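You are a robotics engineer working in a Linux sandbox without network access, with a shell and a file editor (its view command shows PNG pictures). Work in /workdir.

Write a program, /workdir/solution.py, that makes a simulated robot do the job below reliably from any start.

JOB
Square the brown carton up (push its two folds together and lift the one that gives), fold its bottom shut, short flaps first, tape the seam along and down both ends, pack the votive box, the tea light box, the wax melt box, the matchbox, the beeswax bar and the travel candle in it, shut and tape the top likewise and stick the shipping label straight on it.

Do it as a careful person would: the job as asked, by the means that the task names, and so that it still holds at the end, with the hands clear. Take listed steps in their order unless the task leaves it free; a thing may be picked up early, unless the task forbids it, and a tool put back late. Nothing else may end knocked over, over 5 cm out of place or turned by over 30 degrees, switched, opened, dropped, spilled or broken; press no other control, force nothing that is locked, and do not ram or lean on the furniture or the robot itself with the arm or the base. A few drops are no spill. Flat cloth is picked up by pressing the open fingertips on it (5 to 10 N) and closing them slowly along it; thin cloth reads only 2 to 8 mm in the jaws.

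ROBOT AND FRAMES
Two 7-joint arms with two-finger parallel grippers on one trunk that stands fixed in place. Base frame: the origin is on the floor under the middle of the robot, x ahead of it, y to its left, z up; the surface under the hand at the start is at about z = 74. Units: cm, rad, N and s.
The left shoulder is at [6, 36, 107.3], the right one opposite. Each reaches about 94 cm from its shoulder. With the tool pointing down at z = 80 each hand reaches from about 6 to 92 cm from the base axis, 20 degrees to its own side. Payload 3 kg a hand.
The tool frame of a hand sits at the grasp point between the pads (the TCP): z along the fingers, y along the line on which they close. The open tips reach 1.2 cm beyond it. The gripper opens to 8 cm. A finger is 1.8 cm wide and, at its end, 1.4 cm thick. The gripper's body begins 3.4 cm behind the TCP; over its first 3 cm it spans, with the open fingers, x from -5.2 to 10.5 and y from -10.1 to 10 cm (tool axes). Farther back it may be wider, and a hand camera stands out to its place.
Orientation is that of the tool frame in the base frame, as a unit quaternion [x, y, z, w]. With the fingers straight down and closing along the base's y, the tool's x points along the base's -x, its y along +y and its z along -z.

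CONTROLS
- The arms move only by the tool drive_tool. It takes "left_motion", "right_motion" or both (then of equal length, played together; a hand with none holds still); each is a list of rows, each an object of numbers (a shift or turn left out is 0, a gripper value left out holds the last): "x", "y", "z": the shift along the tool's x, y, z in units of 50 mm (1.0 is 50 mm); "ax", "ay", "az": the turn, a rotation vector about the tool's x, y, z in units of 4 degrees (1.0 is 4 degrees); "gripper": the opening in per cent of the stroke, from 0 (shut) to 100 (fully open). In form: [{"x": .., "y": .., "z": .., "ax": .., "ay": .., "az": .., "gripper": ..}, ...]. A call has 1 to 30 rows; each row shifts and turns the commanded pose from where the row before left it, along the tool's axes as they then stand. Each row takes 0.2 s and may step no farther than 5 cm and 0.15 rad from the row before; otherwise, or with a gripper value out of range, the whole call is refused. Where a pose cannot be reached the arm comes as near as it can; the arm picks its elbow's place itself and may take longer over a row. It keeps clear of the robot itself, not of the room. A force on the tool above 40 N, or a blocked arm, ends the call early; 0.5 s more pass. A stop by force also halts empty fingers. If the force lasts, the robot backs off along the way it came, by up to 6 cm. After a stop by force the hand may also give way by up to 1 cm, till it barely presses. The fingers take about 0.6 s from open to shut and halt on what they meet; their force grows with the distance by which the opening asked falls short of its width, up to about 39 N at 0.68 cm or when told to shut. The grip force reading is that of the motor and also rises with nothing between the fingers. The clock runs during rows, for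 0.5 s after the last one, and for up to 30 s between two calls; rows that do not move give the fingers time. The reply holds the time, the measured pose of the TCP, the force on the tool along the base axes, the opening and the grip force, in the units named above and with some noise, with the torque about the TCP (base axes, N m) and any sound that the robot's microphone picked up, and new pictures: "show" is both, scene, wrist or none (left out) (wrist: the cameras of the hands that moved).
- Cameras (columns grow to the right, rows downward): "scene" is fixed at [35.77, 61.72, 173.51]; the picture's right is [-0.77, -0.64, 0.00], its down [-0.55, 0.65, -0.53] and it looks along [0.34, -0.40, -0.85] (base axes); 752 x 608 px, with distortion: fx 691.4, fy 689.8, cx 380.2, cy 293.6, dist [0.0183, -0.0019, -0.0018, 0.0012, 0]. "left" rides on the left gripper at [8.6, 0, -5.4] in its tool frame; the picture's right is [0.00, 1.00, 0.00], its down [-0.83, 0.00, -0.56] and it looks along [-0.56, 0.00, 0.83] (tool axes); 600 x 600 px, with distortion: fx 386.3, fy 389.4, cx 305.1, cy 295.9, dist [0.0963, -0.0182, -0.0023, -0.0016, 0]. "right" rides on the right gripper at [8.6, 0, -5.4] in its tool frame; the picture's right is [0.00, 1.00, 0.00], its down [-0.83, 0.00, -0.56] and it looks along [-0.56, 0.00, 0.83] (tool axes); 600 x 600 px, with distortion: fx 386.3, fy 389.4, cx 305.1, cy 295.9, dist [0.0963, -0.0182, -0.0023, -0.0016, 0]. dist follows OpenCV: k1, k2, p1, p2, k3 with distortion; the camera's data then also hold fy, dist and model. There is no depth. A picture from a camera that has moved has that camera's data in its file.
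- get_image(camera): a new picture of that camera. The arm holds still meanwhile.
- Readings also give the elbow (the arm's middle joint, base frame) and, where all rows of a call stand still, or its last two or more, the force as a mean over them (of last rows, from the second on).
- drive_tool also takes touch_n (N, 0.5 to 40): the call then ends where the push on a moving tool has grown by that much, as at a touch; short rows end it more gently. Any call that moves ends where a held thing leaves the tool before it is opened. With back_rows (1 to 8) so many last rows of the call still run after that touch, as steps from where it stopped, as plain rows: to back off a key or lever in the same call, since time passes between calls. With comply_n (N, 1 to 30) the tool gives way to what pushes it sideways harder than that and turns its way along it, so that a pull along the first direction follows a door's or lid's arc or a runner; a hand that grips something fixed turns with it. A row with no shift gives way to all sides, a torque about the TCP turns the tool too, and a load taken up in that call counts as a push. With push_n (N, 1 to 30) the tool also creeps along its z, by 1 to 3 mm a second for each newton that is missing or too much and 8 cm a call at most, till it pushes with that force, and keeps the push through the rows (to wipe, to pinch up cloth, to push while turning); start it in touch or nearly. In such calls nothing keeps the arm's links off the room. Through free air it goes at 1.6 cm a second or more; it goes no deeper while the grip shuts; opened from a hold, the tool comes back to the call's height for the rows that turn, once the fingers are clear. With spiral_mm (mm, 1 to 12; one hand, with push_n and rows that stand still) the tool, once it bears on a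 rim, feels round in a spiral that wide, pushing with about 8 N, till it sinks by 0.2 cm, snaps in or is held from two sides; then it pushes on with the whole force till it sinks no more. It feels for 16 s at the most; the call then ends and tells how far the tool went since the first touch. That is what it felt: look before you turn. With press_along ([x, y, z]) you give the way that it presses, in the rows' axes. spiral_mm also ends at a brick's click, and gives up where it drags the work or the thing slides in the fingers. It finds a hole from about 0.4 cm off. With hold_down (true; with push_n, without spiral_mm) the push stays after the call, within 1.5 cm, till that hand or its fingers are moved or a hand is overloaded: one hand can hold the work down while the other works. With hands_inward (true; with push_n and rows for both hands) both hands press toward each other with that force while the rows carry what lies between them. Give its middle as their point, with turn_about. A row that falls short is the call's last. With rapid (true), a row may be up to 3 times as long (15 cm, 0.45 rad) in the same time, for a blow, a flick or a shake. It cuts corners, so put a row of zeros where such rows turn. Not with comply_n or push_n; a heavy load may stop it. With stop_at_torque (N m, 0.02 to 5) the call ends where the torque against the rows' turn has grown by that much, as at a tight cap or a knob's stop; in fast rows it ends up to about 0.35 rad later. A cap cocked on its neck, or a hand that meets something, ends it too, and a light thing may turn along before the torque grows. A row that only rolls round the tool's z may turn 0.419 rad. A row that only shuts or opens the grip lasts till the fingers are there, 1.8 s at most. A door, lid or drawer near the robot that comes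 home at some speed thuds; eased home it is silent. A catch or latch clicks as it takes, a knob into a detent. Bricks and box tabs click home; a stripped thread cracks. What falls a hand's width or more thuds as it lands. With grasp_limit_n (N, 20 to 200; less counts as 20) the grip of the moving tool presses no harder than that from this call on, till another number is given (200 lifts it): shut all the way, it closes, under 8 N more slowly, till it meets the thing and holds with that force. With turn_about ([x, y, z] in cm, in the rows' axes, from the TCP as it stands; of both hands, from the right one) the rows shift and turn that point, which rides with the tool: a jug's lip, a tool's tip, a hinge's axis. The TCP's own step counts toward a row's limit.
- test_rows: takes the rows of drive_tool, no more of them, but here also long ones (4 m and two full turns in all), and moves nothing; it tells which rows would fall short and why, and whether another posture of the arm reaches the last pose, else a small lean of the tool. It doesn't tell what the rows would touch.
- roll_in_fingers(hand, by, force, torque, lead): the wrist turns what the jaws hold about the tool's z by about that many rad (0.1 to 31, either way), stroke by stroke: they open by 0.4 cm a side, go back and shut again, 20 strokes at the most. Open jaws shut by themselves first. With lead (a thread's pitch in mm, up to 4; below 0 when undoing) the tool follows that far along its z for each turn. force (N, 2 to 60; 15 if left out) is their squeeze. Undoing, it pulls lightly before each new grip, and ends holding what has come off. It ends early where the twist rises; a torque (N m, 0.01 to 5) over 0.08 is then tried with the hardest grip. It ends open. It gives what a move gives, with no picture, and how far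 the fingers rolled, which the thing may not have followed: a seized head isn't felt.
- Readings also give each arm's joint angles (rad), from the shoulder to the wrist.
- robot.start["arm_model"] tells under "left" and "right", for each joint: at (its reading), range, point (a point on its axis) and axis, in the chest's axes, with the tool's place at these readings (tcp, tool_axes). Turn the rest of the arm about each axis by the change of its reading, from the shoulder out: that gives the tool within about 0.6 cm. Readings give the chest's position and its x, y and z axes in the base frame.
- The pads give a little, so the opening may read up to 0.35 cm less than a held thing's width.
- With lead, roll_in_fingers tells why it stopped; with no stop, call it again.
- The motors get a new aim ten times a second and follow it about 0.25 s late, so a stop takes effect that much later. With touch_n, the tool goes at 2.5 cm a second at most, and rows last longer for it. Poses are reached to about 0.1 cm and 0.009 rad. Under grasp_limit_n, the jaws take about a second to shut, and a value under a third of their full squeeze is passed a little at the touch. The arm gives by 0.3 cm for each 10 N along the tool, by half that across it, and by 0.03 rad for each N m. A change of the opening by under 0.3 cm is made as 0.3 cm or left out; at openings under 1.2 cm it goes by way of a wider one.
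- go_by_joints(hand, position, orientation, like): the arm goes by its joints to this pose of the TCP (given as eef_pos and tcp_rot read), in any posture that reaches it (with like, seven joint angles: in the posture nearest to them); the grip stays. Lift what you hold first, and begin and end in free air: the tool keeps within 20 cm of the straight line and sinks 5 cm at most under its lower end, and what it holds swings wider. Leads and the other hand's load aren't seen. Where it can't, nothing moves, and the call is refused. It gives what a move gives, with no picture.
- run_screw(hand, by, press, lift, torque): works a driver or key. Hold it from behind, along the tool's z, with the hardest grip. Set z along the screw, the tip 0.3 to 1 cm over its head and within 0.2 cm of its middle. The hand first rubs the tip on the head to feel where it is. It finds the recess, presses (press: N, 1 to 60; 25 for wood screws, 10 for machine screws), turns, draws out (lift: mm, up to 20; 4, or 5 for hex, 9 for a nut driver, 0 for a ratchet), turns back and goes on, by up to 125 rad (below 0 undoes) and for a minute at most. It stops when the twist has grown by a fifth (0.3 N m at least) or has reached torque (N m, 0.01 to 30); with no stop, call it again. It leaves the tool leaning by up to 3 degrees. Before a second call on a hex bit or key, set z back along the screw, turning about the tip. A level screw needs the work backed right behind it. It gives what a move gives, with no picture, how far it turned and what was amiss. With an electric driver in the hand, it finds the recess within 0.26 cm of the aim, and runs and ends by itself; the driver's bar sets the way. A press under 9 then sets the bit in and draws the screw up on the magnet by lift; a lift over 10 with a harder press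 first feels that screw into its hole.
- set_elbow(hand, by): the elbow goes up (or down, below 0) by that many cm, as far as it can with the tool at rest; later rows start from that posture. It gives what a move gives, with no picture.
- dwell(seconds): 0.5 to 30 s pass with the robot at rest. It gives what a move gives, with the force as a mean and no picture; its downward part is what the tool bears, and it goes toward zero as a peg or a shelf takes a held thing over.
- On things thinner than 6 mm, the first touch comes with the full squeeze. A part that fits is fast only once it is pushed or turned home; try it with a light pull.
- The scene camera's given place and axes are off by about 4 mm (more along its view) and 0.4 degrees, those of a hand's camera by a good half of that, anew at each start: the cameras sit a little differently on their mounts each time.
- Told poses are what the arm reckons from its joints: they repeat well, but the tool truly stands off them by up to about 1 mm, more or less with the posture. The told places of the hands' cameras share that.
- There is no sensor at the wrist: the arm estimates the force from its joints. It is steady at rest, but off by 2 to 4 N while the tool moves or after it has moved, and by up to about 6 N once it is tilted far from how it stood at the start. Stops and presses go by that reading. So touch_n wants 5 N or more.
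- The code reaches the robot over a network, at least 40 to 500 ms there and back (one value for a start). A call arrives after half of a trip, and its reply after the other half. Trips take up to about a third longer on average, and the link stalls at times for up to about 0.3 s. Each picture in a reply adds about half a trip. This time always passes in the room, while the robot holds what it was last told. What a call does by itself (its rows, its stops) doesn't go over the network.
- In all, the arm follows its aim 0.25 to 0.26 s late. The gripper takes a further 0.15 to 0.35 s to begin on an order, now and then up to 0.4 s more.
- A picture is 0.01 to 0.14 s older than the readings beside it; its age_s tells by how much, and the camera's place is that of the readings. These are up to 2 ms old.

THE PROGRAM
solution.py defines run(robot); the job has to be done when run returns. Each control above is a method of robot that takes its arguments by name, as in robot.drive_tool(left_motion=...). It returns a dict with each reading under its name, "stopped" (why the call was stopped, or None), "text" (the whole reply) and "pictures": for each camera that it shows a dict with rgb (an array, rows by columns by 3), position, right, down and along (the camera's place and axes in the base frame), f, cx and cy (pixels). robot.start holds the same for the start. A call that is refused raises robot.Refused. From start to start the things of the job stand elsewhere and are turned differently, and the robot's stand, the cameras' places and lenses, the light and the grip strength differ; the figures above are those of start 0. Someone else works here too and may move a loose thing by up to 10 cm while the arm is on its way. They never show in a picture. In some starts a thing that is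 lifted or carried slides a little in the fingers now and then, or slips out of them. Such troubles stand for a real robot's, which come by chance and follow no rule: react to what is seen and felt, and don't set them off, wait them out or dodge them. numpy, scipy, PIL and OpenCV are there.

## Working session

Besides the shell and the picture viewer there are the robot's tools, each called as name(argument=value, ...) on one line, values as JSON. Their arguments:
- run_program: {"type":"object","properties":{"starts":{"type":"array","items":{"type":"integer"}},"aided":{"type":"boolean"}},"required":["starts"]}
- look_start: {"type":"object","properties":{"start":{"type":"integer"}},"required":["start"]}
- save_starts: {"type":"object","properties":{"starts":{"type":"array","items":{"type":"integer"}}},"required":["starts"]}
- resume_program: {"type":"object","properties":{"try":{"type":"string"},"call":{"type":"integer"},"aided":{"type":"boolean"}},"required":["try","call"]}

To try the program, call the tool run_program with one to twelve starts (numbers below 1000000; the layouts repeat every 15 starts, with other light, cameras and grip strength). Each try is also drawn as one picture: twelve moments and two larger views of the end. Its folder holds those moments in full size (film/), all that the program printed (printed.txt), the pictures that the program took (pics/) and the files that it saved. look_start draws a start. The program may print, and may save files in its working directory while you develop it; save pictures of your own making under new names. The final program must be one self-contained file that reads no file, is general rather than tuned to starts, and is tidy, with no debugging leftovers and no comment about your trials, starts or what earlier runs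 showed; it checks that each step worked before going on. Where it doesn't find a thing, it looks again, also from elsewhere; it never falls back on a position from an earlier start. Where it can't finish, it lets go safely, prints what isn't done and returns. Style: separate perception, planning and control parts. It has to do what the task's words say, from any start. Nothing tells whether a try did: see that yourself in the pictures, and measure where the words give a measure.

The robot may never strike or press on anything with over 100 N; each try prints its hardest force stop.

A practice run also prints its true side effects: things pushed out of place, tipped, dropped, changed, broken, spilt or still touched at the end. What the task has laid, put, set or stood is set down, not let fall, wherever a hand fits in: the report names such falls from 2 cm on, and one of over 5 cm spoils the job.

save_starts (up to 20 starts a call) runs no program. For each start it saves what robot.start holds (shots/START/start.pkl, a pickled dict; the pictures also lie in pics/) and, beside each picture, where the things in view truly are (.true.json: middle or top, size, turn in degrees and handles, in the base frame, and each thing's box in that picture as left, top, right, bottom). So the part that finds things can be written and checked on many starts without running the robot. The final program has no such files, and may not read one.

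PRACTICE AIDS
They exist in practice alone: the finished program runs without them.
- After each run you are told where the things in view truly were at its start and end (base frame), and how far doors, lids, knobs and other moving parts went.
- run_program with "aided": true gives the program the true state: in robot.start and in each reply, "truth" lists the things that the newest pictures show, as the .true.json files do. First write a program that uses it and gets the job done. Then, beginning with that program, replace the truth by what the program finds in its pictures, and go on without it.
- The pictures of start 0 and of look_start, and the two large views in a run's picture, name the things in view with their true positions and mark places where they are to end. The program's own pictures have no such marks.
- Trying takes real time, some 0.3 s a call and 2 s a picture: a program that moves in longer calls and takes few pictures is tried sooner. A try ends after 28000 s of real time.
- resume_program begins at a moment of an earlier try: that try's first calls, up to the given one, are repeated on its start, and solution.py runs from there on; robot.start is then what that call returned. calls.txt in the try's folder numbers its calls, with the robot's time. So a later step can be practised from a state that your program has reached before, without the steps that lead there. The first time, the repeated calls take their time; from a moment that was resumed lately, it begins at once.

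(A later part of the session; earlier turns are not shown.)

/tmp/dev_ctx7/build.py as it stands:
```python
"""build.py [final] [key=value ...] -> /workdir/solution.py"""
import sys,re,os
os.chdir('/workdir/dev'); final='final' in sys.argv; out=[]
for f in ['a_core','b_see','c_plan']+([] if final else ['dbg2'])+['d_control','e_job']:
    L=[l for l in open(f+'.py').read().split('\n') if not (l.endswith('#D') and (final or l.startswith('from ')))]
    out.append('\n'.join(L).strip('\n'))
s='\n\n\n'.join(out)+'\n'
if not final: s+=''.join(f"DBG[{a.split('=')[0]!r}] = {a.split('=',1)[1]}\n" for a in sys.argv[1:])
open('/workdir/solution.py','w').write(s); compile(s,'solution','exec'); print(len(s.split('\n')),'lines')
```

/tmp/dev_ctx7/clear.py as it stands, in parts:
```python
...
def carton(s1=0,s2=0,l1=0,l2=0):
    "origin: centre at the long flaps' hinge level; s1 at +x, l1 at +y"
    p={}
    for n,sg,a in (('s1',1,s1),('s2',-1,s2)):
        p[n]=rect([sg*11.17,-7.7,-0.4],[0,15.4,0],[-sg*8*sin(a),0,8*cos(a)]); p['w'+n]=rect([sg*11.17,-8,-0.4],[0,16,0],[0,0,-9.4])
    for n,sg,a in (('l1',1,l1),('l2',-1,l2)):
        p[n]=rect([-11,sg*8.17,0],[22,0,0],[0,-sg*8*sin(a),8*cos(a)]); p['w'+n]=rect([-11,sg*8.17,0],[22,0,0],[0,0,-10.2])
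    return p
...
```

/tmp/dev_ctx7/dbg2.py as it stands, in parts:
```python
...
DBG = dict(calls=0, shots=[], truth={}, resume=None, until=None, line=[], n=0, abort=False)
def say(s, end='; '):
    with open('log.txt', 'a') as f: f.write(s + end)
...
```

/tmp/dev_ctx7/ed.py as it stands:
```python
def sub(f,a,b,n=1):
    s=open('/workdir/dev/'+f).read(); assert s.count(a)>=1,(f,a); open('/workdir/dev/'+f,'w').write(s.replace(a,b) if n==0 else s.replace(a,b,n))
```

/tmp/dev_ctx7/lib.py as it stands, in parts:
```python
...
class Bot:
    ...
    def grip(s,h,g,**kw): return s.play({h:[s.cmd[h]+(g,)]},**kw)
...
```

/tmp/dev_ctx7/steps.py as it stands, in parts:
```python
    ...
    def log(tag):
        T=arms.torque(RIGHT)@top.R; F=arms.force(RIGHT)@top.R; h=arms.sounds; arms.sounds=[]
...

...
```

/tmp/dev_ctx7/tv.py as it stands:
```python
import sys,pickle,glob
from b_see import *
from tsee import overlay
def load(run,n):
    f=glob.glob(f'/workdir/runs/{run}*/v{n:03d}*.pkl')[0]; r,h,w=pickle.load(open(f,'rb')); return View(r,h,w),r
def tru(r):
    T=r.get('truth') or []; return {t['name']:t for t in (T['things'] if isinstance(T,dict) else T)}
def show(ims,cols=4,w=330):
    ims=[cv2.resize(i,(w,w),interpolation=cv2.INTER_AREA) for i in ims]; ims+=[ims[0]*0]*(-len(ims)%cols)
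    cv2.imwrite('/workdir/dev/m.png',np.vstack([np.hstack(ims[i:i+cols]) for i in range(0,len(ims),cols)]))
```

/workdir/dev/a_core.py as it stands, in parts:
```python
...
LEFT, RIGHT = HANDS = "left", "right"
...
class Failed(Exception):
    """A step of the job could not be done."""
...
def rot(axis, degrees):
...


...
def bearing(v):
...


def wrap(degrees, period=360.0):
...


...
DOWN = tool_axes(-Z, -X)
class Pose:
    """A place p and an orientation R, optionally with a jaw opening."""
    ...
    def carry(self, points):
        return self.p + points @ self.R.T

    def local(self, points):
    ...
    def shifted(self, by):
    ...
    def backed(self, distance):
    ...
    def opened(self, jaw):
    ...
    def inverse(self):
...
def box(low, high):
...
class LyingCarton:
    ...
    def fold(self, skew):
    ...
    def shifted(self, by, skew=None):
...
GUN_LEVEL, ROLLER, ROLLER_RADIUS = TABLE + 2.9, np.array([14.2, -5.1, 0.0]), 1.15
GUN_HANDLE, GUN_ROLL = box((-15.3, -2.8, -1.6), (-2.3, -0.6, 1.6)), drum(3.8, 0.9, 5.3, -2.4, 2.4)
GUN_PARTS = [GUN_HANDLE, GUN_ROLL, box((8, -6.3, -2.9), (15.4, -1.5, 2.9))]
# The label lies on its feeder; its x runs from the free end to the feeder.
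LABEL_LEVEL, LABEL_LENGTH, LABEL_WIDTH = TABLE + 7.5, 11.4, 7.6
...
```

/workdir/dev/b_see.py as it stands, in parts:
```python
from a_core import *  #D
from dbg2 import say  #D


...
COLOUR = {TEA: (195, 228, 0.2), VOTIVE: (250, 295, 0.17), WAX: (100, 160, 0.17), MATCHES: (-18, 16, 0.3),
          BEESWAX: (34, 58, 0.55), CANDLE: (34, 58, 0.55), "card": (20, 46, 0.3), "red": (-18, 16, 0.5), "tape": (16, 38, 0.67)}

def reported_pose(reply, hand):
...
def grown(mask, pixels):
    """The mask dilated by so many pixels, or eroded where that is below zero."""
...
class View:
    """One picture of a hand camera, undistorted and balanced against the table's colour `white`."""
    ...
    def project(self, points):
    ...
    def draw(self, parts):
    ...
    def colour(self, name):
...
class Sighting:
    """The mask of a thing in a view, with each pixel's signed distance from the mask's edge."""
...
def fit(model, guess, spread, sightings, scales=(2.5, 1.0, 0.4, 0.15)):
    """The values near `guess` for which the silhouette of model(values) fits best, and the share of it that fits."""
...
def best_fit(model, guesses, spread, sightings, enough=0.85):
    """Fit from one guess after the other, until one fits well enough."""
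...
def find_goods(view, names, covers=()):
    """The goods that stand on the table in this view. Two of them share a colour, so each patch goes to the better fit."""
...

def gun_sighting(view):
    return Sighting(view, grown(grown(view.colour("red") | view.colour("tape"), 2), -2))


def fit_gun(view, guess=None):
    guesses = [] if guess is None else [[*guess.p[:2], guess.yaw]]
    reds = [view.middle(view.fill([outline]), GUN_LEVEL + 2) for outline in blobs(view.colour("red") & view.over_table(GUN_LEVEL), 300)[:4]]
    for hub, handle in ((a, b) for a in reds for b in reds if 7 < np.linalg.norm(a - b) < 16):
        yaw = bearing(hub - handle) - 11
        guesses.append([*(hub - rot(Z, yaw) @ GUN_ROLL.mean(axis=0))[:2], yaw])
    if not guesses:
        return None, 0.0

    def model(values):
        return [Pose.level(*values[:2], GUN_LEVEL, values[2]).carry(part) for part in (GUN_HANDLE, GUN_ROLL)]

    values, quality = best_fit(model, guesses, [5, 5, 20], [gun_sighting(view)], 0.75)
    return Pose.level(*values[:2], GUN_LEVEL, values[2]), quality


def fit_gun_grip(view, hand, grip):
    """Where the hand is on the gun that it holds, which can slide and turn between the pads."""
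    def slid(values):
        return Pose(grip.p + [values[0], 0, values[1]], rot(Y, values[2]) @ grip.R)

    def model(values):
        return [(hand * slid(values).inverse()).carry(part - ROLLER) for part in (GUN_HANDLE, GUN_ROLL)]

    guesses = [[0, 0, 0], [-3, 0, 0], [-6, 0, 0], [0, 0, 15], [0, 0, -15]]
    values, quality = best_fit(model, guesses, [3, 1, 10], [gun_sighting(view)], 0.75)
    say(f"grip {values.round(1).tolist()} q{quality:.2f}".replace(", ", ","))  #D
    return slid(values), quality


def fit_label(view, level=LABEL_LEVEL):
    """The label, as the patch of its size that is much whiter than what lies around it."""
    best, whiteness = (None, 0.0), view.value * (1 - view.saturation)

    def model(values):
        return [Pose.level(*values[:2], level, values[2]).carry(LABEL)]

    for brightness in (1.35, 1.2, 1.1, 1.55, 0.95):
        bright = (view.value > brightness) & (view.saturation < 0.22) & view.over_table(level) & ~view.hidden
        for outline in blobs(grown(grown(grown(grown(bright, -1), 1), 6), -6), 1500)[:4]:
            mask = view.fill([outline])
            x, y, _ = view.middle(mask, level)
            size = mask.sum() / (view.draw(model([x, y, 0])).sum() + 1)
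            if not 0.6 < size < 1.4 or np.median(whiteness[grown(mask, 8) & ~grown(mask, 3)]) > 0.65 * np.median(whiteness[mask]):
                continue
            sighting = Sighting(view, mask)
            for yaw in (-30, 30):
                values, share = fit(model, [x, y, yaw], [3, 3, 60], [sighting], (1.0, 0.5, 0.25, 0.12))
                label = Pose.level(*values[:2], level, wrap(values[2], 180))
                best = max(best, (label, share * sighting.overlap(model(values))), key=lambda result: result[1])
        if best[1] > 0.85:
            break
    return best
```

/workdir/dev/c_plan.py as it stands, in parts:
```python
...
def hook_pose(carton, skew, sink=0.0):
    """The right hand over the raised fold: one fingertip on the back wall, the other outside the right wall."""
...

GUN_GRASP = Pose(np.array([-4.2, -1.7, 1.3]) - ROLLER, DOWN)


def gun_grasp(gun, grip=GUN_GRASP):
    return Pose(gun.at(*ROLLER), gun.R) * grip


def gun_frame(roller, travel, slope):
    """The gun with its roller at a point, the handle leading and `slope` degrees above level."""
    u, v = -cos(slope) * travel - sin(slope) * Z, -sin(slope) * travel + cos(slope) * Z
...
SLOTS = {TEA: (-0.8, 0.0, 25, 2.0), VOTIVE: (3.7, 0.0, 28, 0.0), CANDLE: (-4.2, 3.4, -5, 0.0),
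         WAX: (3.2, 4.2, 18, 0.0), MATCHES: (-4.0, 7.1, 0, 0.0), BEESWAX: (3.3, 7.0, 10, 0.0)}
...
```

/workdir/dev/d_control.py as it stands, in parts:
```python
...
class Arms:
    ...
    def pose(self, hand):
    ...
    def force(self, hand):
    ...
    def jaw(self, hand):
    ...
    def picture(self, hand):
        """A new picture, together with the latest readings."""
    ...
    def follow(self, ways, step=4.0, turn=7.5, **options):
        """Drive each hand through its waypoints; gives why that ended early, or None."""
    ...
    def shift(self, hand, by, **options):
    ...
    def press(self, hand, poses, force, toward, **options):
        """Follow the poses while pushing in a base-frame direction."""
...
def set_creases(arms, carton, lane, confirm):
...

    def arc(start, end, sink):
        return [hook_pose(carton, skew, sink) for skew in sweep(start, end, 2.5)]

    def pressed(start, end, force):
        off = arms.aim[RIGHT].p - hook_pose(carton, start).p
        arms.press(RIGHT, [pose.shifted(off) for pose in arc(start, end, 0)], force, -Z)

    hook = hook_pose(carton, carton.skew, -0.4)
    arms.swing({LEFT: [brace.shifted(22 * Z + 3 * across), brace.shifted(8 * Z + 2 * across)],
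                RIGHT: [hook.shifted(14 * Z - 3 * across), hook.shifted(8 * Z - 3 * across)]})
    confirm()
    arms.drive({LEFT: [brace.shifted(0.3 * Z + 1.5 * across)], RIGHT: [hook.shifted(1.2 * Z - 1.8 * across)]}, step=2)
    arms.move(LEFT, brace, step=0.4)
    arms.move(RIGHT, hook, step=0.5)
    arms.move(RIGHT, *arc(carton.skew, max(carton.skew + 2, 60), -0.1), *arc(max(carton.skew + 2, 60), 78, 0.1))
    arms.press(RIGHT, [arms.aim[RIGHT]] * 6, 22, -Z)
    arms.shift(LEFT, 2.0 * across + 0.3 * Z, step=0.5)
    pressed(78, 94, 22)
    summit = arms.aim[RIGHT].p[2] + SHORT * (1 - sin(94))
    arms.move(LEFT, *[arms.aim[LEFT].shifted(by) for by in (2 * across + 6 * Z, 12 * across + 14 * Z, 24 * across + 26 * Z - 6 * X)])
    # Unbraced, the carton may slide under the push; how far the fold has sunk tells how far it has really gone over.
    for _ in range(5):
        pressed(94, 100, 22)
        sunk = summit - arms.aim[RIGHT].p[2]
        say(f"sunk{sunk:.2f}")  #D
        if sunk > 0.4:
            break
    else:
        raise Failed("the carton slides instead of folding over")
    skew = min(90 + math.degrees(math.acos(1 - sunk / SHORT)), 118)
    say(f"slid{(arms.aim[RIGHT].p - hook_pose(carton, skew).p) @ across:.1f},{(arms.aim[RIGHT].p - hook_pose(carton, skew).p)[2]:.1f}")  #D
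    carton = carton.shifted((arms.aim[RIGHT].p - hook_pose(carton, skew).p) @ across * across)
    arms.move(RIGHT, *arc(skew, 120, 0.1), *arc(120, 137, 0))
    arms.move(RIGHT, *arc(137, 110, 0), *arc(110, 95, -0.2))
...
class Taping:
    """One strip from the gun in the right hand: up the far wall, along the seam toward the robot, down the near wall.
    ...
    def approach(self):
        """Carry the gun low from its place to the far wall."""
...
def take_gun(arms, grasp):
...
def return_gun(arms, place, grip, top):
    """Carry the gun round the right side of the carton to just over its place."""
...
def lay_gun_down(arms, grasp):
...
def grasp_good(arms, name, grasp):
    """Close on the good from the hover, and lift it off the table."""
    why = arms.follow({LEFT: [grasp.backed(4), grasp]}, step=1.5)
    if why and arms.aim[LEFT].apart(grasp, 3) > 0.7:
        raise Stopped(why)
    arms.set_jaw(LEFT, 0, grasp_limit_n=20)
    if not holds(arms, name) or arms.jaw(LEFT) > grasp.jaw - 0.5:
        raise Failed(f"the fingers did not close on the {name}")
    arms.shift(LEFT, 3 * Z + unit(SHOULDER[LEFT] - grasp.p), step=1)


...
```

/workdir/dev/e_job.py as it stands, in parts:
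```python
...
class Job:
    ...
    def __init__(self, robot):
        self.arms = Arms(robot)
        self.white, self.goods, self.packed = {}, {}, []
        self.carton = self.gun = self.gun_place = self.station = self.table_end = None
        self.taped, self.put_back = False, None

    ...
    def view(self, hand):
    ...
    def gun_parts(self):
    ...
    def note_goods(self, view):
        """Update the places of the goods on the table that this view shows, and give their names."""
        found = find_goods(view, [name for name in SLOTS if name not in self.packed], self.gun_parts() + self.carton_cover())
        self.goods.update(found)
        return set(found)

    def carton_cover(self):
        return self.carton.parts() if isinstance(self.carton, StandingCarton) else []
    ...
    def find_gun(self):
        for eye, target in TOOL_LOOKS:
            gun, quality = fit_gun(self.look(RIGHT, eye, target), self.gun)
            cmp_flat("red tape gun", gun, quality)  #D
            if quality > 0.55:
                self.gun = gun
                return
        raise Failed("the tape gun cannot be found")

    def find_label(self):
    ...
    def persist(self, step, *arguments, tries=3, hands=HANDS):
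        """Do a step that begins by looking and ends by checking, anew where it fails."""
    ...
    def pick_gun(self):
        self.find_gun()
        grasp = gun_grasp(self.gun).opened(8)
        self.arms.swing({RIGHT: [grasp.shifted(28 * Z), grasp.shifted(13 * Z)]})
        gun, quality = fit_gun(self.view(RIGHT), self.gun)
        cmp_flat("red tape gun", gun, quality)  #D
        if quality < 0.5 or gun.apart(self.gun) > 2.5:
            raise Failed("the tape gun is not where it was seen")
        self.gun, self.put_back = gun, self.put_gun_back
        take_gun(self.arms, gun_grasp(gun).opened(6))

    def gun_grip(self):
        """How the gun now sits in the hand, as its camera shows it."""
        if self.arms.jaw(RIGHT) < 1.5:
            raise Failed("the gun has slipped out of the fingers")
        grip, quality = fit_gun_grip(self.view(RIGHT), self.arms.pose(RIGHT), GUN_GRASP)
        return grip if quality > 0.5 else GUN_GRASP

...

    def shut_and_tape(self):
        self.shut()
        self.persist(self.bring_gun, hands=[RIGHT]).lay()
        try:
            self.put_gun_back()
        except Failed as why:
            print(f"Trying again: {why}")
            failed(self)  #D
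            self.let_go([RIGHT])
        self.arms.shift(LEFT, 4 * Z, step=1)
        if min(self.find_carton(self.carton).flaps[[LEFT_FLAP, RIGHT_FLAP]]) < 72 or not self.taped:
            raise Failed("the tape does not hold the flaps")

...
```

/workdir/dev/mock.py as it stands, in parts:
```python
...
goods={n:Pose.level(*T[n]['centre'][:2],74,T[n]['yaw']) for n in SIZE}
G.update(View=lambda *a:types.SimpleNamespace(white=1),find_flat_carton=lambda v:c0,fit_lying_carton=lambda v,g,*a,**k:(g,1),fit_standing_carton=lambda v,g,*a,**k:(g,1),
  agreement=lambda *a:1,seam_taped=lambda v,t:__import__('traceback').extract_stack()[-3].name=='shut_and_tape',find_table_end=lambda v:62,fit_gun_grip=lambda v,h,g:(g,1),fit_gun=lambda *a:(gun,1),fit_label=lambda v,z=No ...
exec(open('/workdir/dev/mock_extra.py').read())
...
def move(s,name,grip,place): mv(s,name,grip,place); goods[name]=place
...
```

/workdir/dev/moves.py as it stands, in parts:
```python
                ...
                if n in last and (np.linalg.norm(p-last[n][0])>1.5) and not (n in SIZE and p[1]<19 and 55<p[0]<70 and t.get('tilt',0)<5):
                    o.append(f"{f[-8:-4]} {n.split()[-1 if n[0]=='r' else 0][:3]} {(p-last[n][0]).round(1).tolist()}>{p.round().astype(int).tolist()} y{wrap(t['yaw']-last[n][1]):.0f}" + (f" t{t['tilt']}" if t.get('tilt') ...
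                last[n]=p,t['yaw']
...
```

View /workdir/dev/m.png

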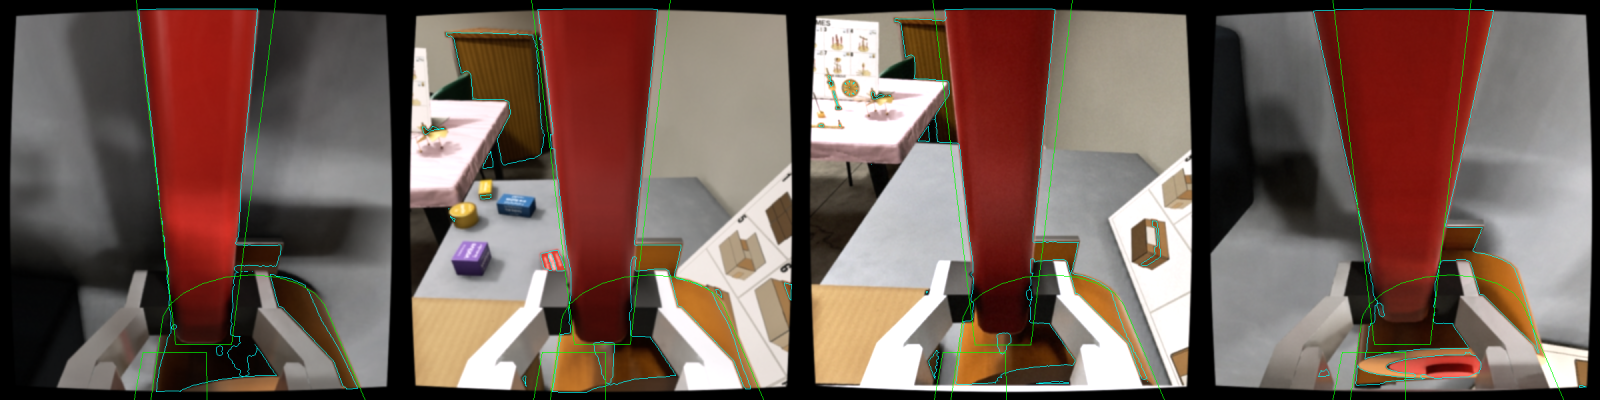

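```bash
cd /workdir/dev; python - <<'E'
from ed import sub
s=open('b_see.py').read()
a=s.index('def fit_gun_grip('); b=s.index('def fit_label(')
s=s[:a]+'''def fit_gun_grip(view, hand, grip):
    """Where the hand is on the gun that it holds, which can slide and turn between the pads."""
    # The handle's edges are rounded: from this near, its outline is that of a lower box.
    parts, sightings = (GUN_HANDLE * [1, 1, 0.5] - ROLLER, GUN_ROLL - ROLLER), [gun_sighting(view)]

    def slid(values):
        return Pose(grip.p + values[:3], rot(Y, values[3]) @ grip.R)

    def model(values):
        return [(hand * slid(values).inverse()).carry(part) for part in parts]

    guesses, spread = [[0, 0, 0, 0], [-3, 0, 0, 0], [-6, 0, 0, 0], [0, 0, 0, 15], [0, 0, 0, -15]], [3, 0.3, 1, 10]
    values, quality = fit(model, best_fit(model, guesses, spread, sightings)[0], spread, sightings, (0.1, 0.04, 0.02))
    say(f"grip {values.round(1).tolist()} q{quality:.2f}".replace(", ", ","))  #D
    return slid(values), quality


'''+s[b:]
open('b_see.py','w').write(s)
E
cat > /tmp/t5.py <<'E'
from tv import *
from c_plan import *
import b_see; b_see.say=lambda s:print(s[5:],end=' ')
for run in ('068_start20','068_start21','068_start18'):
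  print()
  for f in sorted(glob.glob(f'/workdir/runs/{run}/v*r.pkl')):
    r,h,w=pickle.load(open(f,'rb'))
    if not 2<r['right_gripper_width']<2.4: continue
    v=View(r,h,w); H=reported_pose(r,h); t=tru(r).get('red tape gun')
    print(f[-8:-5],end=' '); fit_gun_grip(v,H,GUN_GRASP)
    print('T'+str((H.local(t['centre'])*[1,-1,1]-[-4.2,-1.7,1.3]).round(1).tolist()).replace(' ','')+(f"t{t['tilt']}" if t['tilt']<80 else f"y{t['yaw']-wrap(bearing(H.R[:,1]),180):.0f}") if t else '',end='; ')
E
./rp /tmp/t5.py
```

```text
157 [-0.6,0.1,0.3,-3.8] q0.99 T[0.1,0.0,-0.1]t0; 162 [-0.5,0.1,0.2,-2.6] q1.00 T[0.1,-0.0,-0.1]y7; 163 [-0.5,0.1,0.2,-2.6] q1.00 T[0.1,-0.0,-0.1]y7; 167 [-0.3,0.1,0.0,-2.0] q0.98 T[0.1,-0.1,-0.1]t0; 181 [-0.8,0.1,0.5,-4.2] q0.98 T[0.0,-0.1,0.0]t0; 185 [-0.6,0.1,0.3,-2.8] q1.00 T[-0.0,-0.1,0.0]y-2; 186 [-0.5,0.1,0.3,-2.6] q1.00 T[-0.0,-0.1,0.0]y-2; 189 [-0.2,0.1,0.1,-1.4] q0.98 T[0.1,-0.0,-0.0]t2; 204 [-0.8,0.1,0.4,-4.0] q0.99 T[-0.1,-0.1,-0.0]t0; 209 [-0.5,0.1,0.2,-2.3] q1.00 T[-0.1,-0.0,-0.0]y-2; 210 [-0.5,0.1,0.2,-2.3] q1.00 T[-0.1,-0.0,-0.1]y-2; 214 [-0.3,0.1,0.1,-1.5] q0.99 T[-0.1,-0.1,-0.1]t0; 257 [-0.7,0.1,0.4,-3.9] q0.99 T[0.0,-0.1,-0.0]t0; 262 [-0.4,0.1,0.2,-2.5] q0.90 T[0.0,-0.0,-0.0]y-1; 290 [-0.5,-0.1,0.6,-5.5] q0.99 T[-0.1,-0.0,-0.0]y-1; 294 [-0.2,0.1,0.1,-1.6] q0.99 T[-0.1,0.0,-0.0]t6; 
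158 [-0.6,0.0,0.6,-2.4] q0.99 T[-0.5,-0.1,0.0]t0; 163 [-1.0,0.1,0.8,-3.4] q1.00 T[-0.4,0.0,0.0]y-1; 190 [-0.7,0.0,0.9,-4.4] q0.99 T[-0.5,0.0,0.1]y1; 193 [-1.0,0.0,0.6,0.4] q1.00 T[-1.0,-0.1,-0.1]t2; 463 [-0.8,0.1,0.8,-3.2] q1.00 T[-0.5,-0.0,0.1]t0; 467 [-1.1,0.1,0.8,-3.5] q0.89 T[-0.4,-0.0,0.1]y3; 468 [-1.0,0.1,0.8,-3.6] q0.89 T[-0.4,-0.0,0.1]y2; 471 [-5.8,0.0,0.5,-6.9] q0.93 ; 487 [-0.8,0.1,0.6,-2.5] q1.00 T[-0.5,-0.0,-0.1]t0; 491 [-1.0,0.1,0.7,-2.9] q0.90 T[-0.5,-0.1,-0.1]y-5; 518 [-0.2,-0.0,0.1,3.0] q0.98 T[-0.6,0.1,-0.1]y1; 521 [-0.6,0.0,0.4,-1.6] q1.00 T[-0.6,-0.0,0.0]t4; 
182 [-0.6,-0.0,0.5,-2.5] q1.00 T[-0.5,-0.1,0.1]t0; 187 [-0.4,0.0,0.5,-1.6] q0.99 T[-0.4,-0.0,0.1]y5; 214 [-0.2,-0.1,0.4,-0.8] q1.00 T[-0.6,0.0,0.1]y-0; 218 [-0.6,-0.0,0.3,-15.9] q0.93 T[-0.1,-0.1,1.3]t16; 504 [-0.8,-0.0,0.6,-3.4] q0.99 T[-0.4,-0.1,0.0]t0; 508 [-2.4,0.0,0.3,0.1] q0.84 T[-0.5,0.1,0.1]y-2; 536 [0.5,-0.1,-0.1,6.3] q0.98 T[-0.9,0.1,-0.1]y-0; 540 [-0.6,-0.0,0.5,-0.5] q1.00 T[-0.7,-0.0,-0.0]t7; 
```

```bash
cd /workdir/dev; python - <<'E'
s=open('b_see.py').read()
a=s.index('def fit_gun_grip('); b=s.index('def fit_label(')
s=s[:a]+'''def fit_gun_grip(view, hand, grip):
    """Where the hand is on the gun that it holds, which can slide and turn between the pads."""
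    def slid(values):
        return Pose(grip.p + values[:3], rot(Y, values[3]) @ grip.R)

    def model(*parts):
        return lambda values: [(hand * slid(values).inverse()).carry(part - ROLLER) for part in parts]

    # The handle's edges are rounded: from this near, its outline is that of a lower box.
    handle, spread = GUN_HANDLE * [1, 1, 0.4], [3, 0.3, 1, 10]
    guesses = [[0, 0, 0, 0], [-3, 0, 0, 0], [-6, 0, 0, 0], [0, 0, 0, 15], [0, 0, 0, -15]]
    values = best_fit(model(handle, GUN_ROLL), guesses, spread, [gun_sighting(view)])[0]
    values, quality = fit(model(handle), values, spread, [Sighting(view, grown(grown(view.colour("red"), 2), -2))], (0.2, 0.08, 0.03))
    say(f"grip {values.round(1).tolist()} q{quality:.2f}".replace(", ", ","))  #D
    return slid(values), quality


'''+s[b:]
open('b_see.py','w').write(s)
E
./rp /tmp/t5.py | sed -E 's/ q1.00//g; s/T\[([^,]*),[^,]*,([^]]*)\][ty]-?[0-9]+/T\1,\2/g'
```

```text
157 [-0.6,0.1,-0.7,2.5] q0.98 T0.1,-0.1; 162 [-0.4,0.1,-0.5,1.9] T0.1,-0.1; 163 [-0.5,0.1,-0.5,1.6] T0.1,-0.1; 167 [-0.2,0.1,-0.7,2.6] q0.98 T0.1,-0.1; 181 [-0.5,0.1,-0.6,3.1] q0.98 T0.0,0.0; 185 [-0.6,0.1,-0.4,1.6] T-0.0,0.0; 186 [-0.6,0.1,-0.4,1.8] T-0.0,0.0; 189 [-0.3,0.1,-0.6,2.9] q0.99 T0.1,-0.0; 204 [-0.5,0.1,-0.5,2.1] q0.97 T-0.1,-0.0; 209 [-0.6,0.1,-0.5,1.8] T-0.1,-0.0; 210 [-0.4,0.1,-0.5,2.5] T-0.1,-0.1; 214 [-0.2,0.1,-0.6,2.8] q0.98 T-0.1,-0.1; 257 [-0.6,0.1,-0.6,2.6] q0.98 T0.0,-0.0; 262 [-0.3,0.1,-0.5,2.4] T0.0,-0.0; 290 [-0.7,-0.1,-0.4,2.6] T-0.1,-0.0; 294 [-0.5,0.1,-0.5,2.1] q0.99 T-0.1,-0.0; 
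158 [-0.5,0.0,-0.1,2.0] q0.97 T-0.5,0.0; 163 [-0.9,0.1,0.1,1.7] T-0.4,0.0; 190 [-0.8,-0.0,0.1,2.2] T-0.5,0.1; 193 [-1.3,0.0,0.1,3.5] q0.97 T-1.0,-0.1; 463 [-0.6,0.1,-0.1,2.7] q0.98 T-0.5,0.1; 467 [-1.0,0.1,0.3,-0.1] q0.99 T-0.4,0.1; 468 [-0.9,0.1,0.1,1.3] q0.99 T-0.4,0.1; 471 [-5.6,0.0,0.3,-5.2] ; 487 [-0.8,0.1,-0.1,2.4] q0.98 T-0.5,-0.1; 491 [-0.9,0.1,-0.1,2.1] T-0.5,-0.1; 518 [-0.8,-0.0,-0.1,3.4] T-0.6,-0.1; 521 [-0.7,0.0,0.1,-0.1] q0.93 T-0.6,0.0; 
182 [-0.8,-0.0,-0.1,1.4] q0.98 T-0.5,0.1; 187 [-0.4,0.0,-0.2,2.6] T-0.4,0.1; 214 [-1.0,-0.1,0.0,1.6] T-0.6,0.1; 218 [-0.8,-0.0,0.2,-16.0] q0.94 T-0.1,1.3; 504 [-0.9,-0.0,-0.0,1.0] T-0.4,0.0; 508 [-2.4,0.0,0.5,-3.1] T-0.5,0.1; 536 [-0.5,-0.1,-0.3,6.4] T-0.9,-0.1; 540 [-1.1,-0.0,0.0,2.1] q0.99 T-0.7,-0.0; 
```

```bash
cd /workdir/dev; python - <<'E'
from ed import sub
sub('b_see.py','''    values = best_fit(model(handle, GUN_ROLL), guesses, spread, [gun_sighting(view)])[0]
    values, quality = fit(model(handle), values, spread, [Sighting(view, grown(grown(view.colour("red"), 2), -2))], (0.2, 0.08, 0.03))
''','''    rough, red = best_fit(model(handle, GUN_ROLL), guesses, spread, [gun_sighting(view)])[0], Sighting(view, grown(grown(view.colour("red"), 2), -2))
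    fits = [fit(model(handle), guess, spread, [red], (0.2, 0.08, 0.03)) for guess in (guesses[0], rough)]
    values, quality = min(fits, key=lambda result: ((view.draw(model(handle)(result[0])) ^ red.mask) & ~view.hidden).sum())
''')
E
./rp /tmp/t5.py | sed -E 's/ q1.00//g; s/ q0.9[0-9]//g; s/T\[([^,]*),[^,]*,([^]]*)\][ty]-?[0-9]+/T\1/g; s/\[([^,]*),[^,]*,/[\1,/g'; cat > /tmp/t6.py <<'E'
from tv import *
from c_plan import *
import b_see; b_see.say=lambda *a:None
ims=[]
for run,n in (('068_start18',504),('068_start18',508),('068_start18',536),('068_start21',471)):
    r,h,w=pickle.load(open(f'/workdir/runs/{run}/v{n}r.pkl','rb')); v=View(r,h,w); H=reported_pose(r,h)
    im=np.clip(v.rgb[...,::-1]*150,0,255).astype(np.uint8).copy()
    cv2.drawContours(im,cv2.findContours(v.colour('red').astype(np.uint8),cv2.RETR_LIST,cv2.CHAIN_APPROX_NONE)[0],-1,(255,255,0),1)
    g=fit_gun_grip(v,H,GUN_GRASP)[0]
    for p in (GUN_HANDLE*[1,1,.4],GUN_ROLL): cv2.polylines(im,[cv2.convexHull(v.project((H*g.inverse()).carry(p-ROLLER))[0].astype(np.int32))],True,(0,255,0),1)
    ims.append(im)
show(ims,4,360)
E
./rp /tmp/t6.py
```

```text
157 [-0.6,-0.7,2.5] T0.1; 162 [-0.4,-0.5,1.9] T0.1; 163 [-0.5,-0.5,1.6] T0.1; 167 [-0.2,-0.7,2.6] T0.1; 181 [-0.5,-0.6,3.1] T0.0; 185 [-0.6,-0.4,1.6] T-0.0; 186 [-0.6,-0.4,1.8] T-0.0; 189 [-0.3,-0.5,2.6] T0.1; 204 [-0.5,-0.5,2.1] T-0.1; 209 [-0.6,-0.5,1.8] T-0.1; 210 [-0.4,-0.5,2.5] T-0.1; 214 [-0.2,-0.6,2.8] T-0.1; 257 [-0.6,-0.6,2.6] T0.0; 262 [-0.2,-0.6,2.8] T0.0; 290 [-0.7,-0.4,2.6] T-0.1; 294 [-0.5,-0.5,2.1] T-0.1; 
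158 [-0.5,-0.1,2.0] T-0.5; 163 [-0.9,0.1,1.7] T-0.4; 190 [-0.8,0.1,2.2] T-0.5; 193 [-1.3,0.1,3.5] T-1.0; 463 [-0.6,-0.1,2.7] T-0.5; 467 [-1.0,0.3,-0.1] T-0.4; 468 [-0.9,0.1,1.3] T-0.4; 471 [-5.6,0.3,-5.2] ; 487 [-0.8,-0.1,2.4] T-0.5; 491 [-0.9,-0.1,2.1] T-0.5; 518 [-0.5,-0.2,4.2] T-0.6; 521 [-0.7,0.1,-0.1] T-0.6; 
182 [-0.8,-0.1,1.4] T-0.5; 187 [-0.4,-0.2,2.6] T-0.4; 214 [-0.8,-0.0,2.4] T-0.6; 218 [-1.2,0.2,-16.1] T-0.1; 504 [-0.5,-0.2,2.3] T-0.4; 508 [-2.4,0.5,-3.1] T-0.5; 536 [-0.5,-0.3,6.4] T-0.9; 540 [-1.1,0.0,2.1] T-0.7; 
```

View /workdir/dev/m.png

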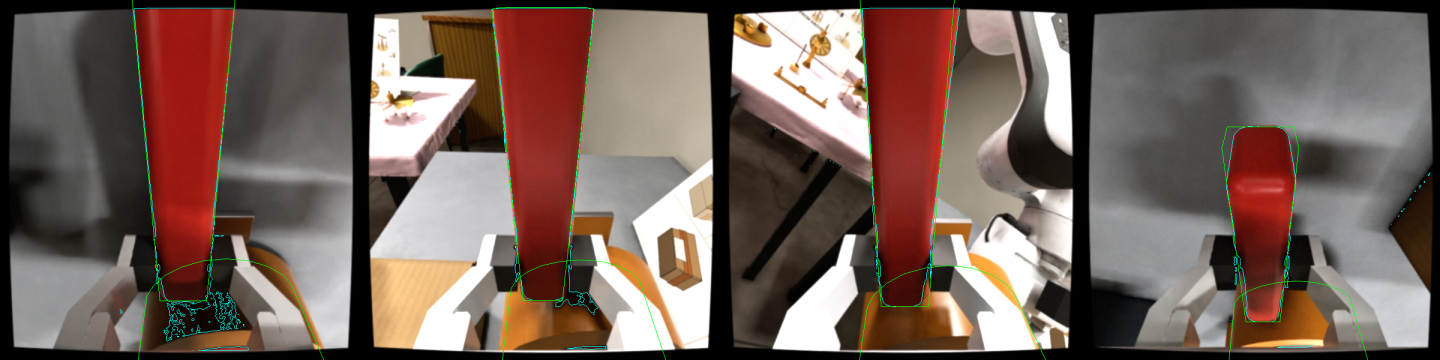

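```bash
cd /workdir/dev; python - <<'E'
from ed import sub
s=open('b_see.py').read()
a=s.index('def fit_gun_grip('); b=s.index('def fit_label(')
s=s[:a]+'''def fit_gun_seat(view, hand, first=None):
    """How the gun sits between the pads, as for gun_grip. Once that is known from a `first` view, it can only slide and turn."""
    def model(values):
        # The handle's edges are rounded: from this near, its outline is that of a lower box.
        return [(hand * gun_grip(values).inverse()).carry(GUN_HANDLE * [1, 1, 0.4] - ROLLER)]

    red, scales = Sighting(view, grown(grown(view.colour("red"), 2), -2)), (0.5, 0.2, 0.08, 0.03)
    if first is None:
        return fit(model, np.zeros(4), [0.1, 0.3, 1, 10], [red], scales)[0]
    fits = [fit(model, first + [slide, 0, 0, turn], [3, 0.1, 0.03, 10], [red], scales)[0] for slide, turn in ((0, 0), (-3, 0), (-6, 0), (0, 15), (0, -15))]
    return min(fits, key=lambda values: ((view.draw(model(values)) ^ red.mask) & ~view.hidden).sum())


'''+s[b:]
s=s.replace('''def gun_sighting(view):
    return Sighting(view, grown(grown(view.colour("red") | view.colour("tape"), 2), -2))


''','').replace('''    values, quality = best_fit(model, guesses, [5, 5, 20], [gun_sighting(view)], 0.75)
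''','''    sighting = Sighting(view, grown(grown(view.colour("red") | view.colour("tape"), 2), -2))
    values, quality = best_fit(model, guesses, [5, 5, 20], [sighting], 0.75)
''').replace('\nfrom dbg2 import say  #D','')
open('b_see.py','w').write(s)
sub('c_plan.py','''GUN_GRASP = Pose(np.array([-4.2, -1.7, 1.3]) - ROLLER, DOWN)


''','')
sub('a_core.py','''# The label lies on its feeder''','''GUN_GRASP = Pose(np.array([-4.2, -1.7, 1.3]) - ROLLER, DOWN)


def gun_grip(seat):
    """The hand in the frame of the roller, off its proper grasp by a shift and a turn about the line between the pads."""
    return Pose(GUN_GRASP.p + seat[:3], rot(Y, seat[3]) @ GUN_GRASP.R)


# The label lies on its feeder''')
s=open('e_job.py').read()
a=s.index('    def gun_grip(self):'); b=s.index('    def shut_and_tape(self):')
s=s[:a]+'''    def gun_slide(self):
        """How far the gun has slid and turned in the fingers since it was taken."""
        if self.arms.jaw(RIGHT) < 1.5:
            raise Failed("the gun has slipped out of the fingers")
        slide = fit_gun_seat(self.view(RIGHT), self.arms.pose(RIGHT), self.gun_seat) - self.gun_seat
        if abs(slide[0]) > 0.4 or abs(slide[3]) > 2: say(f"slide{slide[0]:.1f},{slide[3]:.0f}")  #D
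        return slide

    def put_gun_back(self):
        return_gun(self.arms, self.gun_place, gun_grip(self.gun_slide()), self.carton.top)
        lay_gun_down(self.arms, gun_grasp(self.gun_place, gun_grip(self.gun_slide())))
        self.gun, self.put_back = self.gun_place, None

    def bring_gun(self):
        """Bring the gun to the far wall, held just as it was taken."""
        self.pick_gun()
        taping = Taping(self.arms, self.carton.top)
        taping.approach()
        along, _, _, turn = self.gun_slide()
        if abs(along) > 0.9 or abs(turn) > 4:
            raise Failed("the gun has slid in the fingers")
        return taping

'''+s[b:]
s=s.replace('''        self.gun, self.put_back = gun, self.put_gun_back
        take_gun(self.arms, gun_grasp(gun).opened(6))
''','''        self.gun = gun
        take_gun(self.arms, gun_grasp(gun).opened(6))
        self.gun_seat, self.put_back = fit_gun_seat(self.view(RIGHT), self.arms.pose(RIGHT)), self.put_gun_back
''').replace('self.gun = self.gun_place = self.station','self.gun = self.gun_place = self.gun_seat = self.station').replace('self.persist(self.bring_gun, hands=[RIGHT])','self.persist(self.bring_gun, tries=4, hands=[RIGHT])')
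s=s.replace('''        found = find_goods(view, [name for name in SLOTS if name not in self.packed], self.gun_parts() + self.carton_cover())
        self.goods.update(found)
''','''        found = find_goods(view, [name for name in SLOTS if name not in self.packed], self.gun_parts() + self.carton_cover())
        unseen = [pose for name, pose in self.goods.items() if name not in found]
        found = {name: pose for name, pose in found.items() if all(np.linalg.norm(pose.p - other.p) > 2.8 for other in unseen)}
        self.goods.update(found)
''').replace('''        """Update the places of the goods on the table that this view shows, and give their names."""''','''        """Update the places of the goods that this view shows, and give their names. One in another's place is mistaken for it."""''')
open('e_job.py','w').write(s)
sub('mock.py','fit_gun_grip=lambda v,h,g:(g,1),','fit_gun_seat=lambda *a:np.zeros(4),')
sub('d_control.py','''    why = arms.follow({LEFT: [grasp.backed(4), grasp]}, step=1.5)
''','''    arms.move(LEFT, grasp.backed(5), step=1.5)
    why = arms.follow({LEFT: [grasp]}, step=0.5, touch_n=10)
''')
E
cat > /tmp/t5.py <<'E'
from tv import *
from c_plan import *
for run,firsts in (('068_start20',(157,181,204,257)),('068_start21',(158,463,487)),('068_start18',(182,504))):
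  print()
  for f in sorted(glob.glob(f'/workdir/runs/{run}/v*r.pkl')):
    r,h,w=pickle.load(open(f,'rb')); n=int(f[-8:-5])
    if not 2<r['right_gripper_width']<2.4: continue
    v=View(r,h,w); H=reported_pose(r,h)
    if n in firsts: first=fit_gun_seat(v,H); print('|',end=' ')
    else: s=fit_gun_seat(v,H,first)-first; print(f"{n}:{s[0]:.1f},{s[3]:.0f}",end=' ')
E
./rp /tmp/t5.py
```

```text
| 162:0.3,0 163:0.3,0 167:-2.3,0 | 185:0.3,0 186:0.3,0 189:-2.2,0 | 209:-0.2,-0 210:-0.2,-0 214:-2.2,0 | 262:0.3,-0 290:0.3,2 294:-2.2,-0 
| 163:-0.1,1 190:0.0,2 193:-2.0,2 | 467:0.1,0 468:0.1,0 471:-5.0,-13 | 491:-0.0,-0 518:0.0,1 521:-2.2,-1 
| 187:-0.1,-0 214:-0.1,1 218:-1.0,-16 | 508:-0.0,0 536:-0.1,4 540:-0.8,1 
```

```bash
cd /workdir/dev; python - <<'E'
from ed import sub
sub('b_see.py','Sighting(view, grown(grown(view.colour("red"), 2), -2)), (0.5','Sighting(view, grown(grown(view.colour("handle"), -2), 2)), (0.5')
sub('b_see.py','''"red": (-18, 16, 0.5), "tape": (16, 38, 0.67)}''','''"tape": (16, 38, 0.67),
          "red": (-18, 16, 0.5), "handle": (-18, 9, 0.5)}''')
E
./rp /tmp/t5.py; cat > /tmp/p1.py <<'E'
from ed import sub
sub('d_control.py','''    def pressed(start, end, force):
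''','''    def log(tag, skew):  #D
        T = {t["name"][13:]: t for t in arms.picture(RIGHT).get("truth", [])}; w = T.get("back wall"); d = arms.pose(RIGHT).p - hook_pose(carton, skew).p  #D
        say(f"{tag} d{d @ across:.1f},{d[2]:.1f} F{arms.force(RIGHT) @ across:.0f},{arms.force(RIGHT)[2]:.0f} L{arms.force(LEFT) @ across:.0f},{arms.force(LEFT)[2]:.0f}" + (f" s{180 - w['now']:.0f} f{(w['centre'] - carton.fold(180 - w['now'])) @ across - 11:.1f}" if w else ""))  #D
        cv2.imwrite(f"c{DBG['calls']}.jpg", arms.picture("scene")["pictures"]["scene"]["rgb"][..., ::-1])  #D

    def pressed(start, end, force):
''')
sub('d_control.py','''    arms.move(RIGHT, *arc(carton.skew, max(carton.skew + 2, 60), -0.1), *arc(max(carton.skew + 2, 60), 78, 0.1))
    arms.press(RIGHT, [arms.aim[RIGHT]] * 6, 22, -Z)
    arms.shift(LEFT, 2.0 * across + 0.3 * Z, step=0.5)
    pressed(78, 94, 22)
''','''    log("hook", carton.skew)  #D
    arms.move(RIGHT, *arc(carton.skew, max(carton.skew + 2, 60), -0.1))  #D
    log("60", 60)  #D
    arms.move(RIGHT, *arc(max(carton.skew + 2, 60), 78, 0.1))  #D
    log("78", 78)  #D
    arms.press(RIGHT, [arms.aim[RIGHT]] * 6, 22, -Z)
    log("press", 78)  #D
    arms.shift(LEFT, 2.0 * across + 0.3 * Z, step=0.5)
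    log("free", 78)  #D
    pressed(78, 94, 22)
    log("94", 94)  #D
''')
E
cp d_control.py /tmp/d_keep.py; ./rp /tmp/p1.py; python build.py abort=True until="'stand'" resume="('068_start18',30)"
```

```text
| 162:0.0,0 163:-0.2,0 167:-0.2,-0 | 185:-0.1,0 186:-0.1,0 189:-0.1,-0 | 209:-0.1,-0 210:-0.1,0 214:-0.1,-0 | 262:0.0,0 290:0.0,2 294:-0.3,-0 
| 163:-0.0,1 190:0.1,1 193:-0.4,3 | 467:0.0,1 468:0.1,1 471:-5.1,-12 | 491:-0.1,0 518:-0.0,1 521:-0.2,-1 
| 187:0.1,0 214:0.1,1 218:-0.1,-16 | 508:0.1,0 536:-0.2,4 540:-0.3,2 2062 lines
```

resume_program(try="068_start18", call=68, aided=true)

```text
start 18: the program ran to its end; ended at 160 s after 43 calls; force stops 0; side effects: none; picture: runs/069_start18/film.png
truly, at the start (base frame, cm): brown carton middle [71.1, 8.8, 74.2], turned -81.0 degrees; votive box middle [60.5, 31.1, 76.1], turned 55.0 degrees; brown carton inside top [66.7, 8.1, 82.3], turned -81.0 degrees; tea light box middle [79.3, 29.5, 75.7], turned -174.0 degrees; wax melt box middle [82.7, 50.9, 75.4], turned -12.0 degrees; matchbox middle [78.5, 40.7, 74.9], turned 83.0 degrees; beeswax bar middle [89.4, 19.3, 75.1], turned -179.0 degrees; travel candle middle [63.3, 45.2, 75.8], turned -115.0 degrees; shipping label middle [72.3, -44.7, 81.5], turned -94.0 degrees; brown carton back bottom flap middle [64.7, -8.4, 75.1], turned to 0.0 degrees (shut 90.0, open 0.0); brown carton right bottom flap middle [65.6, -11.4, 74.5], turned to -0.0 degrees (shut 90.0, open 0.0); brown carton back wall middle [73.7, -7.0, 75.1], turned to 178.0 degrees (shut 90.0, open 0.0); brown carton front bottom flap middle [62.1, 7.3, 74.2], turned to 0.0 degrees (shut 90.0, open 0.0); brown carton left bottom flap middle [62.0, 10.4, 74.8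], turned to 0.0 degrees (shut 90.0, open 0.0); brown carton left wall middle [70.6, 11.8, 74.8], turned to 2.0 degrees (shut 90.0, open 0.0); brown carton back top flap middle [82.7, -5.5, 75.1], turned to 0.0 degrees (shut 90.0, open 0.0)
truly, at the end (base frame, cm): brown carton middle [71.7, 3.1, 74.2], turned -81.0 degrees; votive box middle [60.5, 31.1, 76.1], turned 55.0 degrees; tea light box middle [79.3, 29.5, 75.7], turned -174.0 degrees; wax melt box middle [82.7, 50.9, 75.4], turned -12.0 degrees; matchbox middle [78.5, 40.7, 74.9], turned 83.0 degrees; beeswax bar middle [71.5, 51.4, 75.1], turned 99.0 degrees; travel candle middle [63.3, 45.2, 75.8], turned -115.0 degrees; shipping label middle [72.3, -44.7, 81.5], turned -94.0 degrees; brown carton back bottom flap middle [63.2, -1.7, 90.2], turned to 0.0 degrees (shut 90.0, open 0.0); brown carton back wall middle [72.2, -0.3, 90.2], turned to 102.5 degrees (shut 90.0, open 0.0); brown carton right bottom flap middle [65.1, -11.0, 82.1], turned to 0.0 degrees (shut 90.0, open 0.0); brown carton left bottom flap middle [61.6, 11.1, 82.2], turned to 0.0 degrees (shut 90.0, open 0.0); brown carton left wall middle [70.2, 12.4, 82.2], turned to 77.5 degrees (shut 90.0, open 0.0); brown carton right wall middle [73.7, -9.6, 82.1], turned to 77.5 degrees (shut 90.0, open 0.0); brown carton back top flap middle [81.2, 1.1, 90.2], turned to 0.1 degrees (shut 90.0, open 0.0); brown carton left top flap middle [78.9, 13.8, 82.2], turned to 0.0 degrees (shut 90.0, open 0.0)
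truly, parts that move: brown carton back bottom flap turns from 90 (shut) to 0 (open) degrees: 0 at the start, 0 to 0 on the way, 0 at the end; brown carton right bottom flap turns from 90 (shut) to 0 (open) degrees: -0 at the start, -0 to -0 on the way, 0 at the end; brown carton back wall turns from 90 (shut) to 0 (open) degrees: 178 at the start, 45 to 178 on the way, 102.5 at the end; brown carton front bottom flap turns from 90 (shut) to 0 (open) degrees: 0 at the start, 0 to 0.1 on the way, 0.1 at the end; brown carton left bottom flap turns from 90 (shut) to 0 (open) degrees: 0 at the start, 0 to 0 on the way, 0 at the end; brown carton left wall turns from 90 (shut) to 0 (open) degrees: 2 at the start, 2 to 108.3 on the way, 77.5 at the end; brown carton back top flap turns from 90 (shut) to 0 (open) degrees: 0 at the start, 0 to 0.1 on the way, 0.1 at the end; brown carton left top flap turns from 90 (shut) to 0 (open) degrees: 0 at the start, 0 to 0 on the way, 0 at the end
```

```bash
cd /workdir/runs/069_start18; cat log.txt; echo; ls c*.jpg; python - <<'E'
import cv2,glob,numpy as np
fs=sorted(glob.glob('c*.jpg'),key=lambda f:int(f[1:-4]))
ims=[cv2.resize(cv2.imread(f)[60:400,230:620],(390,340)) for f in fs[2:6]]
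cv2.imwrite('/workdir/dev/m.png',np.hstack(ims))
E
```

```text
[30] square: C34 73,-6,9 s42; hook d-0.4,0.6 F-5,3 L1,1 s40 f0.2; 60 d-0.3,0.7 F-8,8 L6,4 s58 f0.3; 78 d-0.2,0.9 F-6,18 L10,2 s76 f0.2; press d-0.2,0.9 F-7,22 L9,2 s76 f0.3; free d-0.2,0.9 F-6,21 L-2,-0 s76 f0.3; 94 d-0.0,1.1 F-3,22 L1,-1 s92 f0.3; sunk0.19; sunk1.22; slid-1.4,1.1; C73 73,-8,9 s78; 
[73] stand: 
c42.jpg
c45.jpg
c48.jpg
c51.jpg
c54.jpg
c57.jpg
```

View /workdir/dev/m.png

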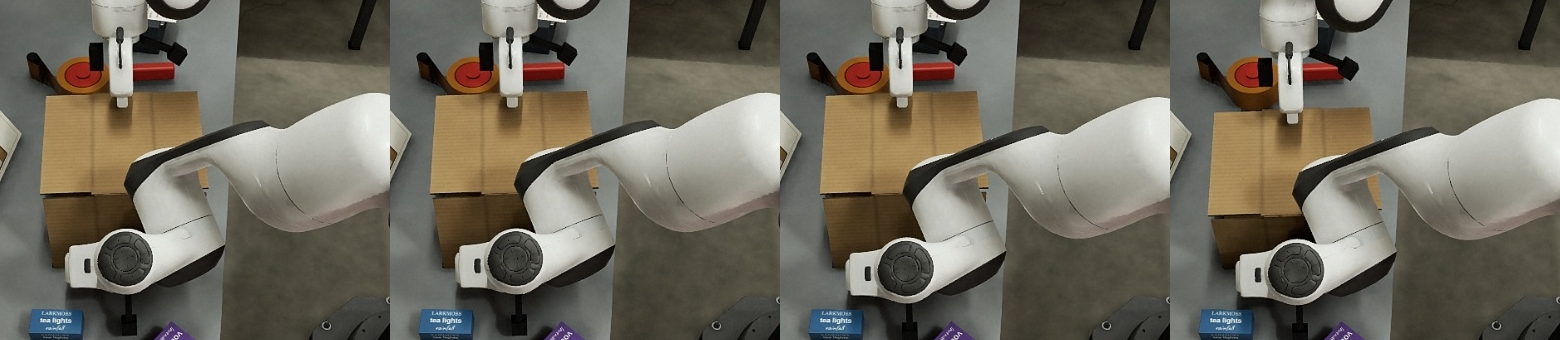

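```bash
cd /workdir/dev; cat > /tmp/p2.py <<'E'
import sys
s=open(sys.argv[1]).read()
def r(a,b):
    global s
    assert a in s,a; s=s.replace(a,b)
r('hook = hook_pose(carton, carton.skew, -0.4)','hook = hook_pose(carton, carton.skew, 0.4)')
r('RIGHT: [hook.shifted(1.2 * Z - 1.8 * across)]','RIGHT: [hook.shifted(2 * Z - 1.8 * across)]')
r('    arms.move(RIGHT, hook, step=0.5)\n','    arms.move(RIGHT, hook.shifted(-1.8 * across), hook.shifted(-0.3 * across), step=0.5)\n')
r('max(carton.skew + 2, 60), -0.1)','max(carton.skew + 2, 60), 0.1)')
r('if sunk > 0.4:','if sunk > 0.3:')
open(sys.argv[1],'w').write(s)
E
python /tmp/p2.py d_control.py; python /tmp/p2.py /tmp/d_keep.py; sed -i '/cv2.imwrite(f"c{DBG/d' d_control.py; python build.py abort=True until="'stand'" resume="('068_start18',30)"
```

```text
2061 lines
```

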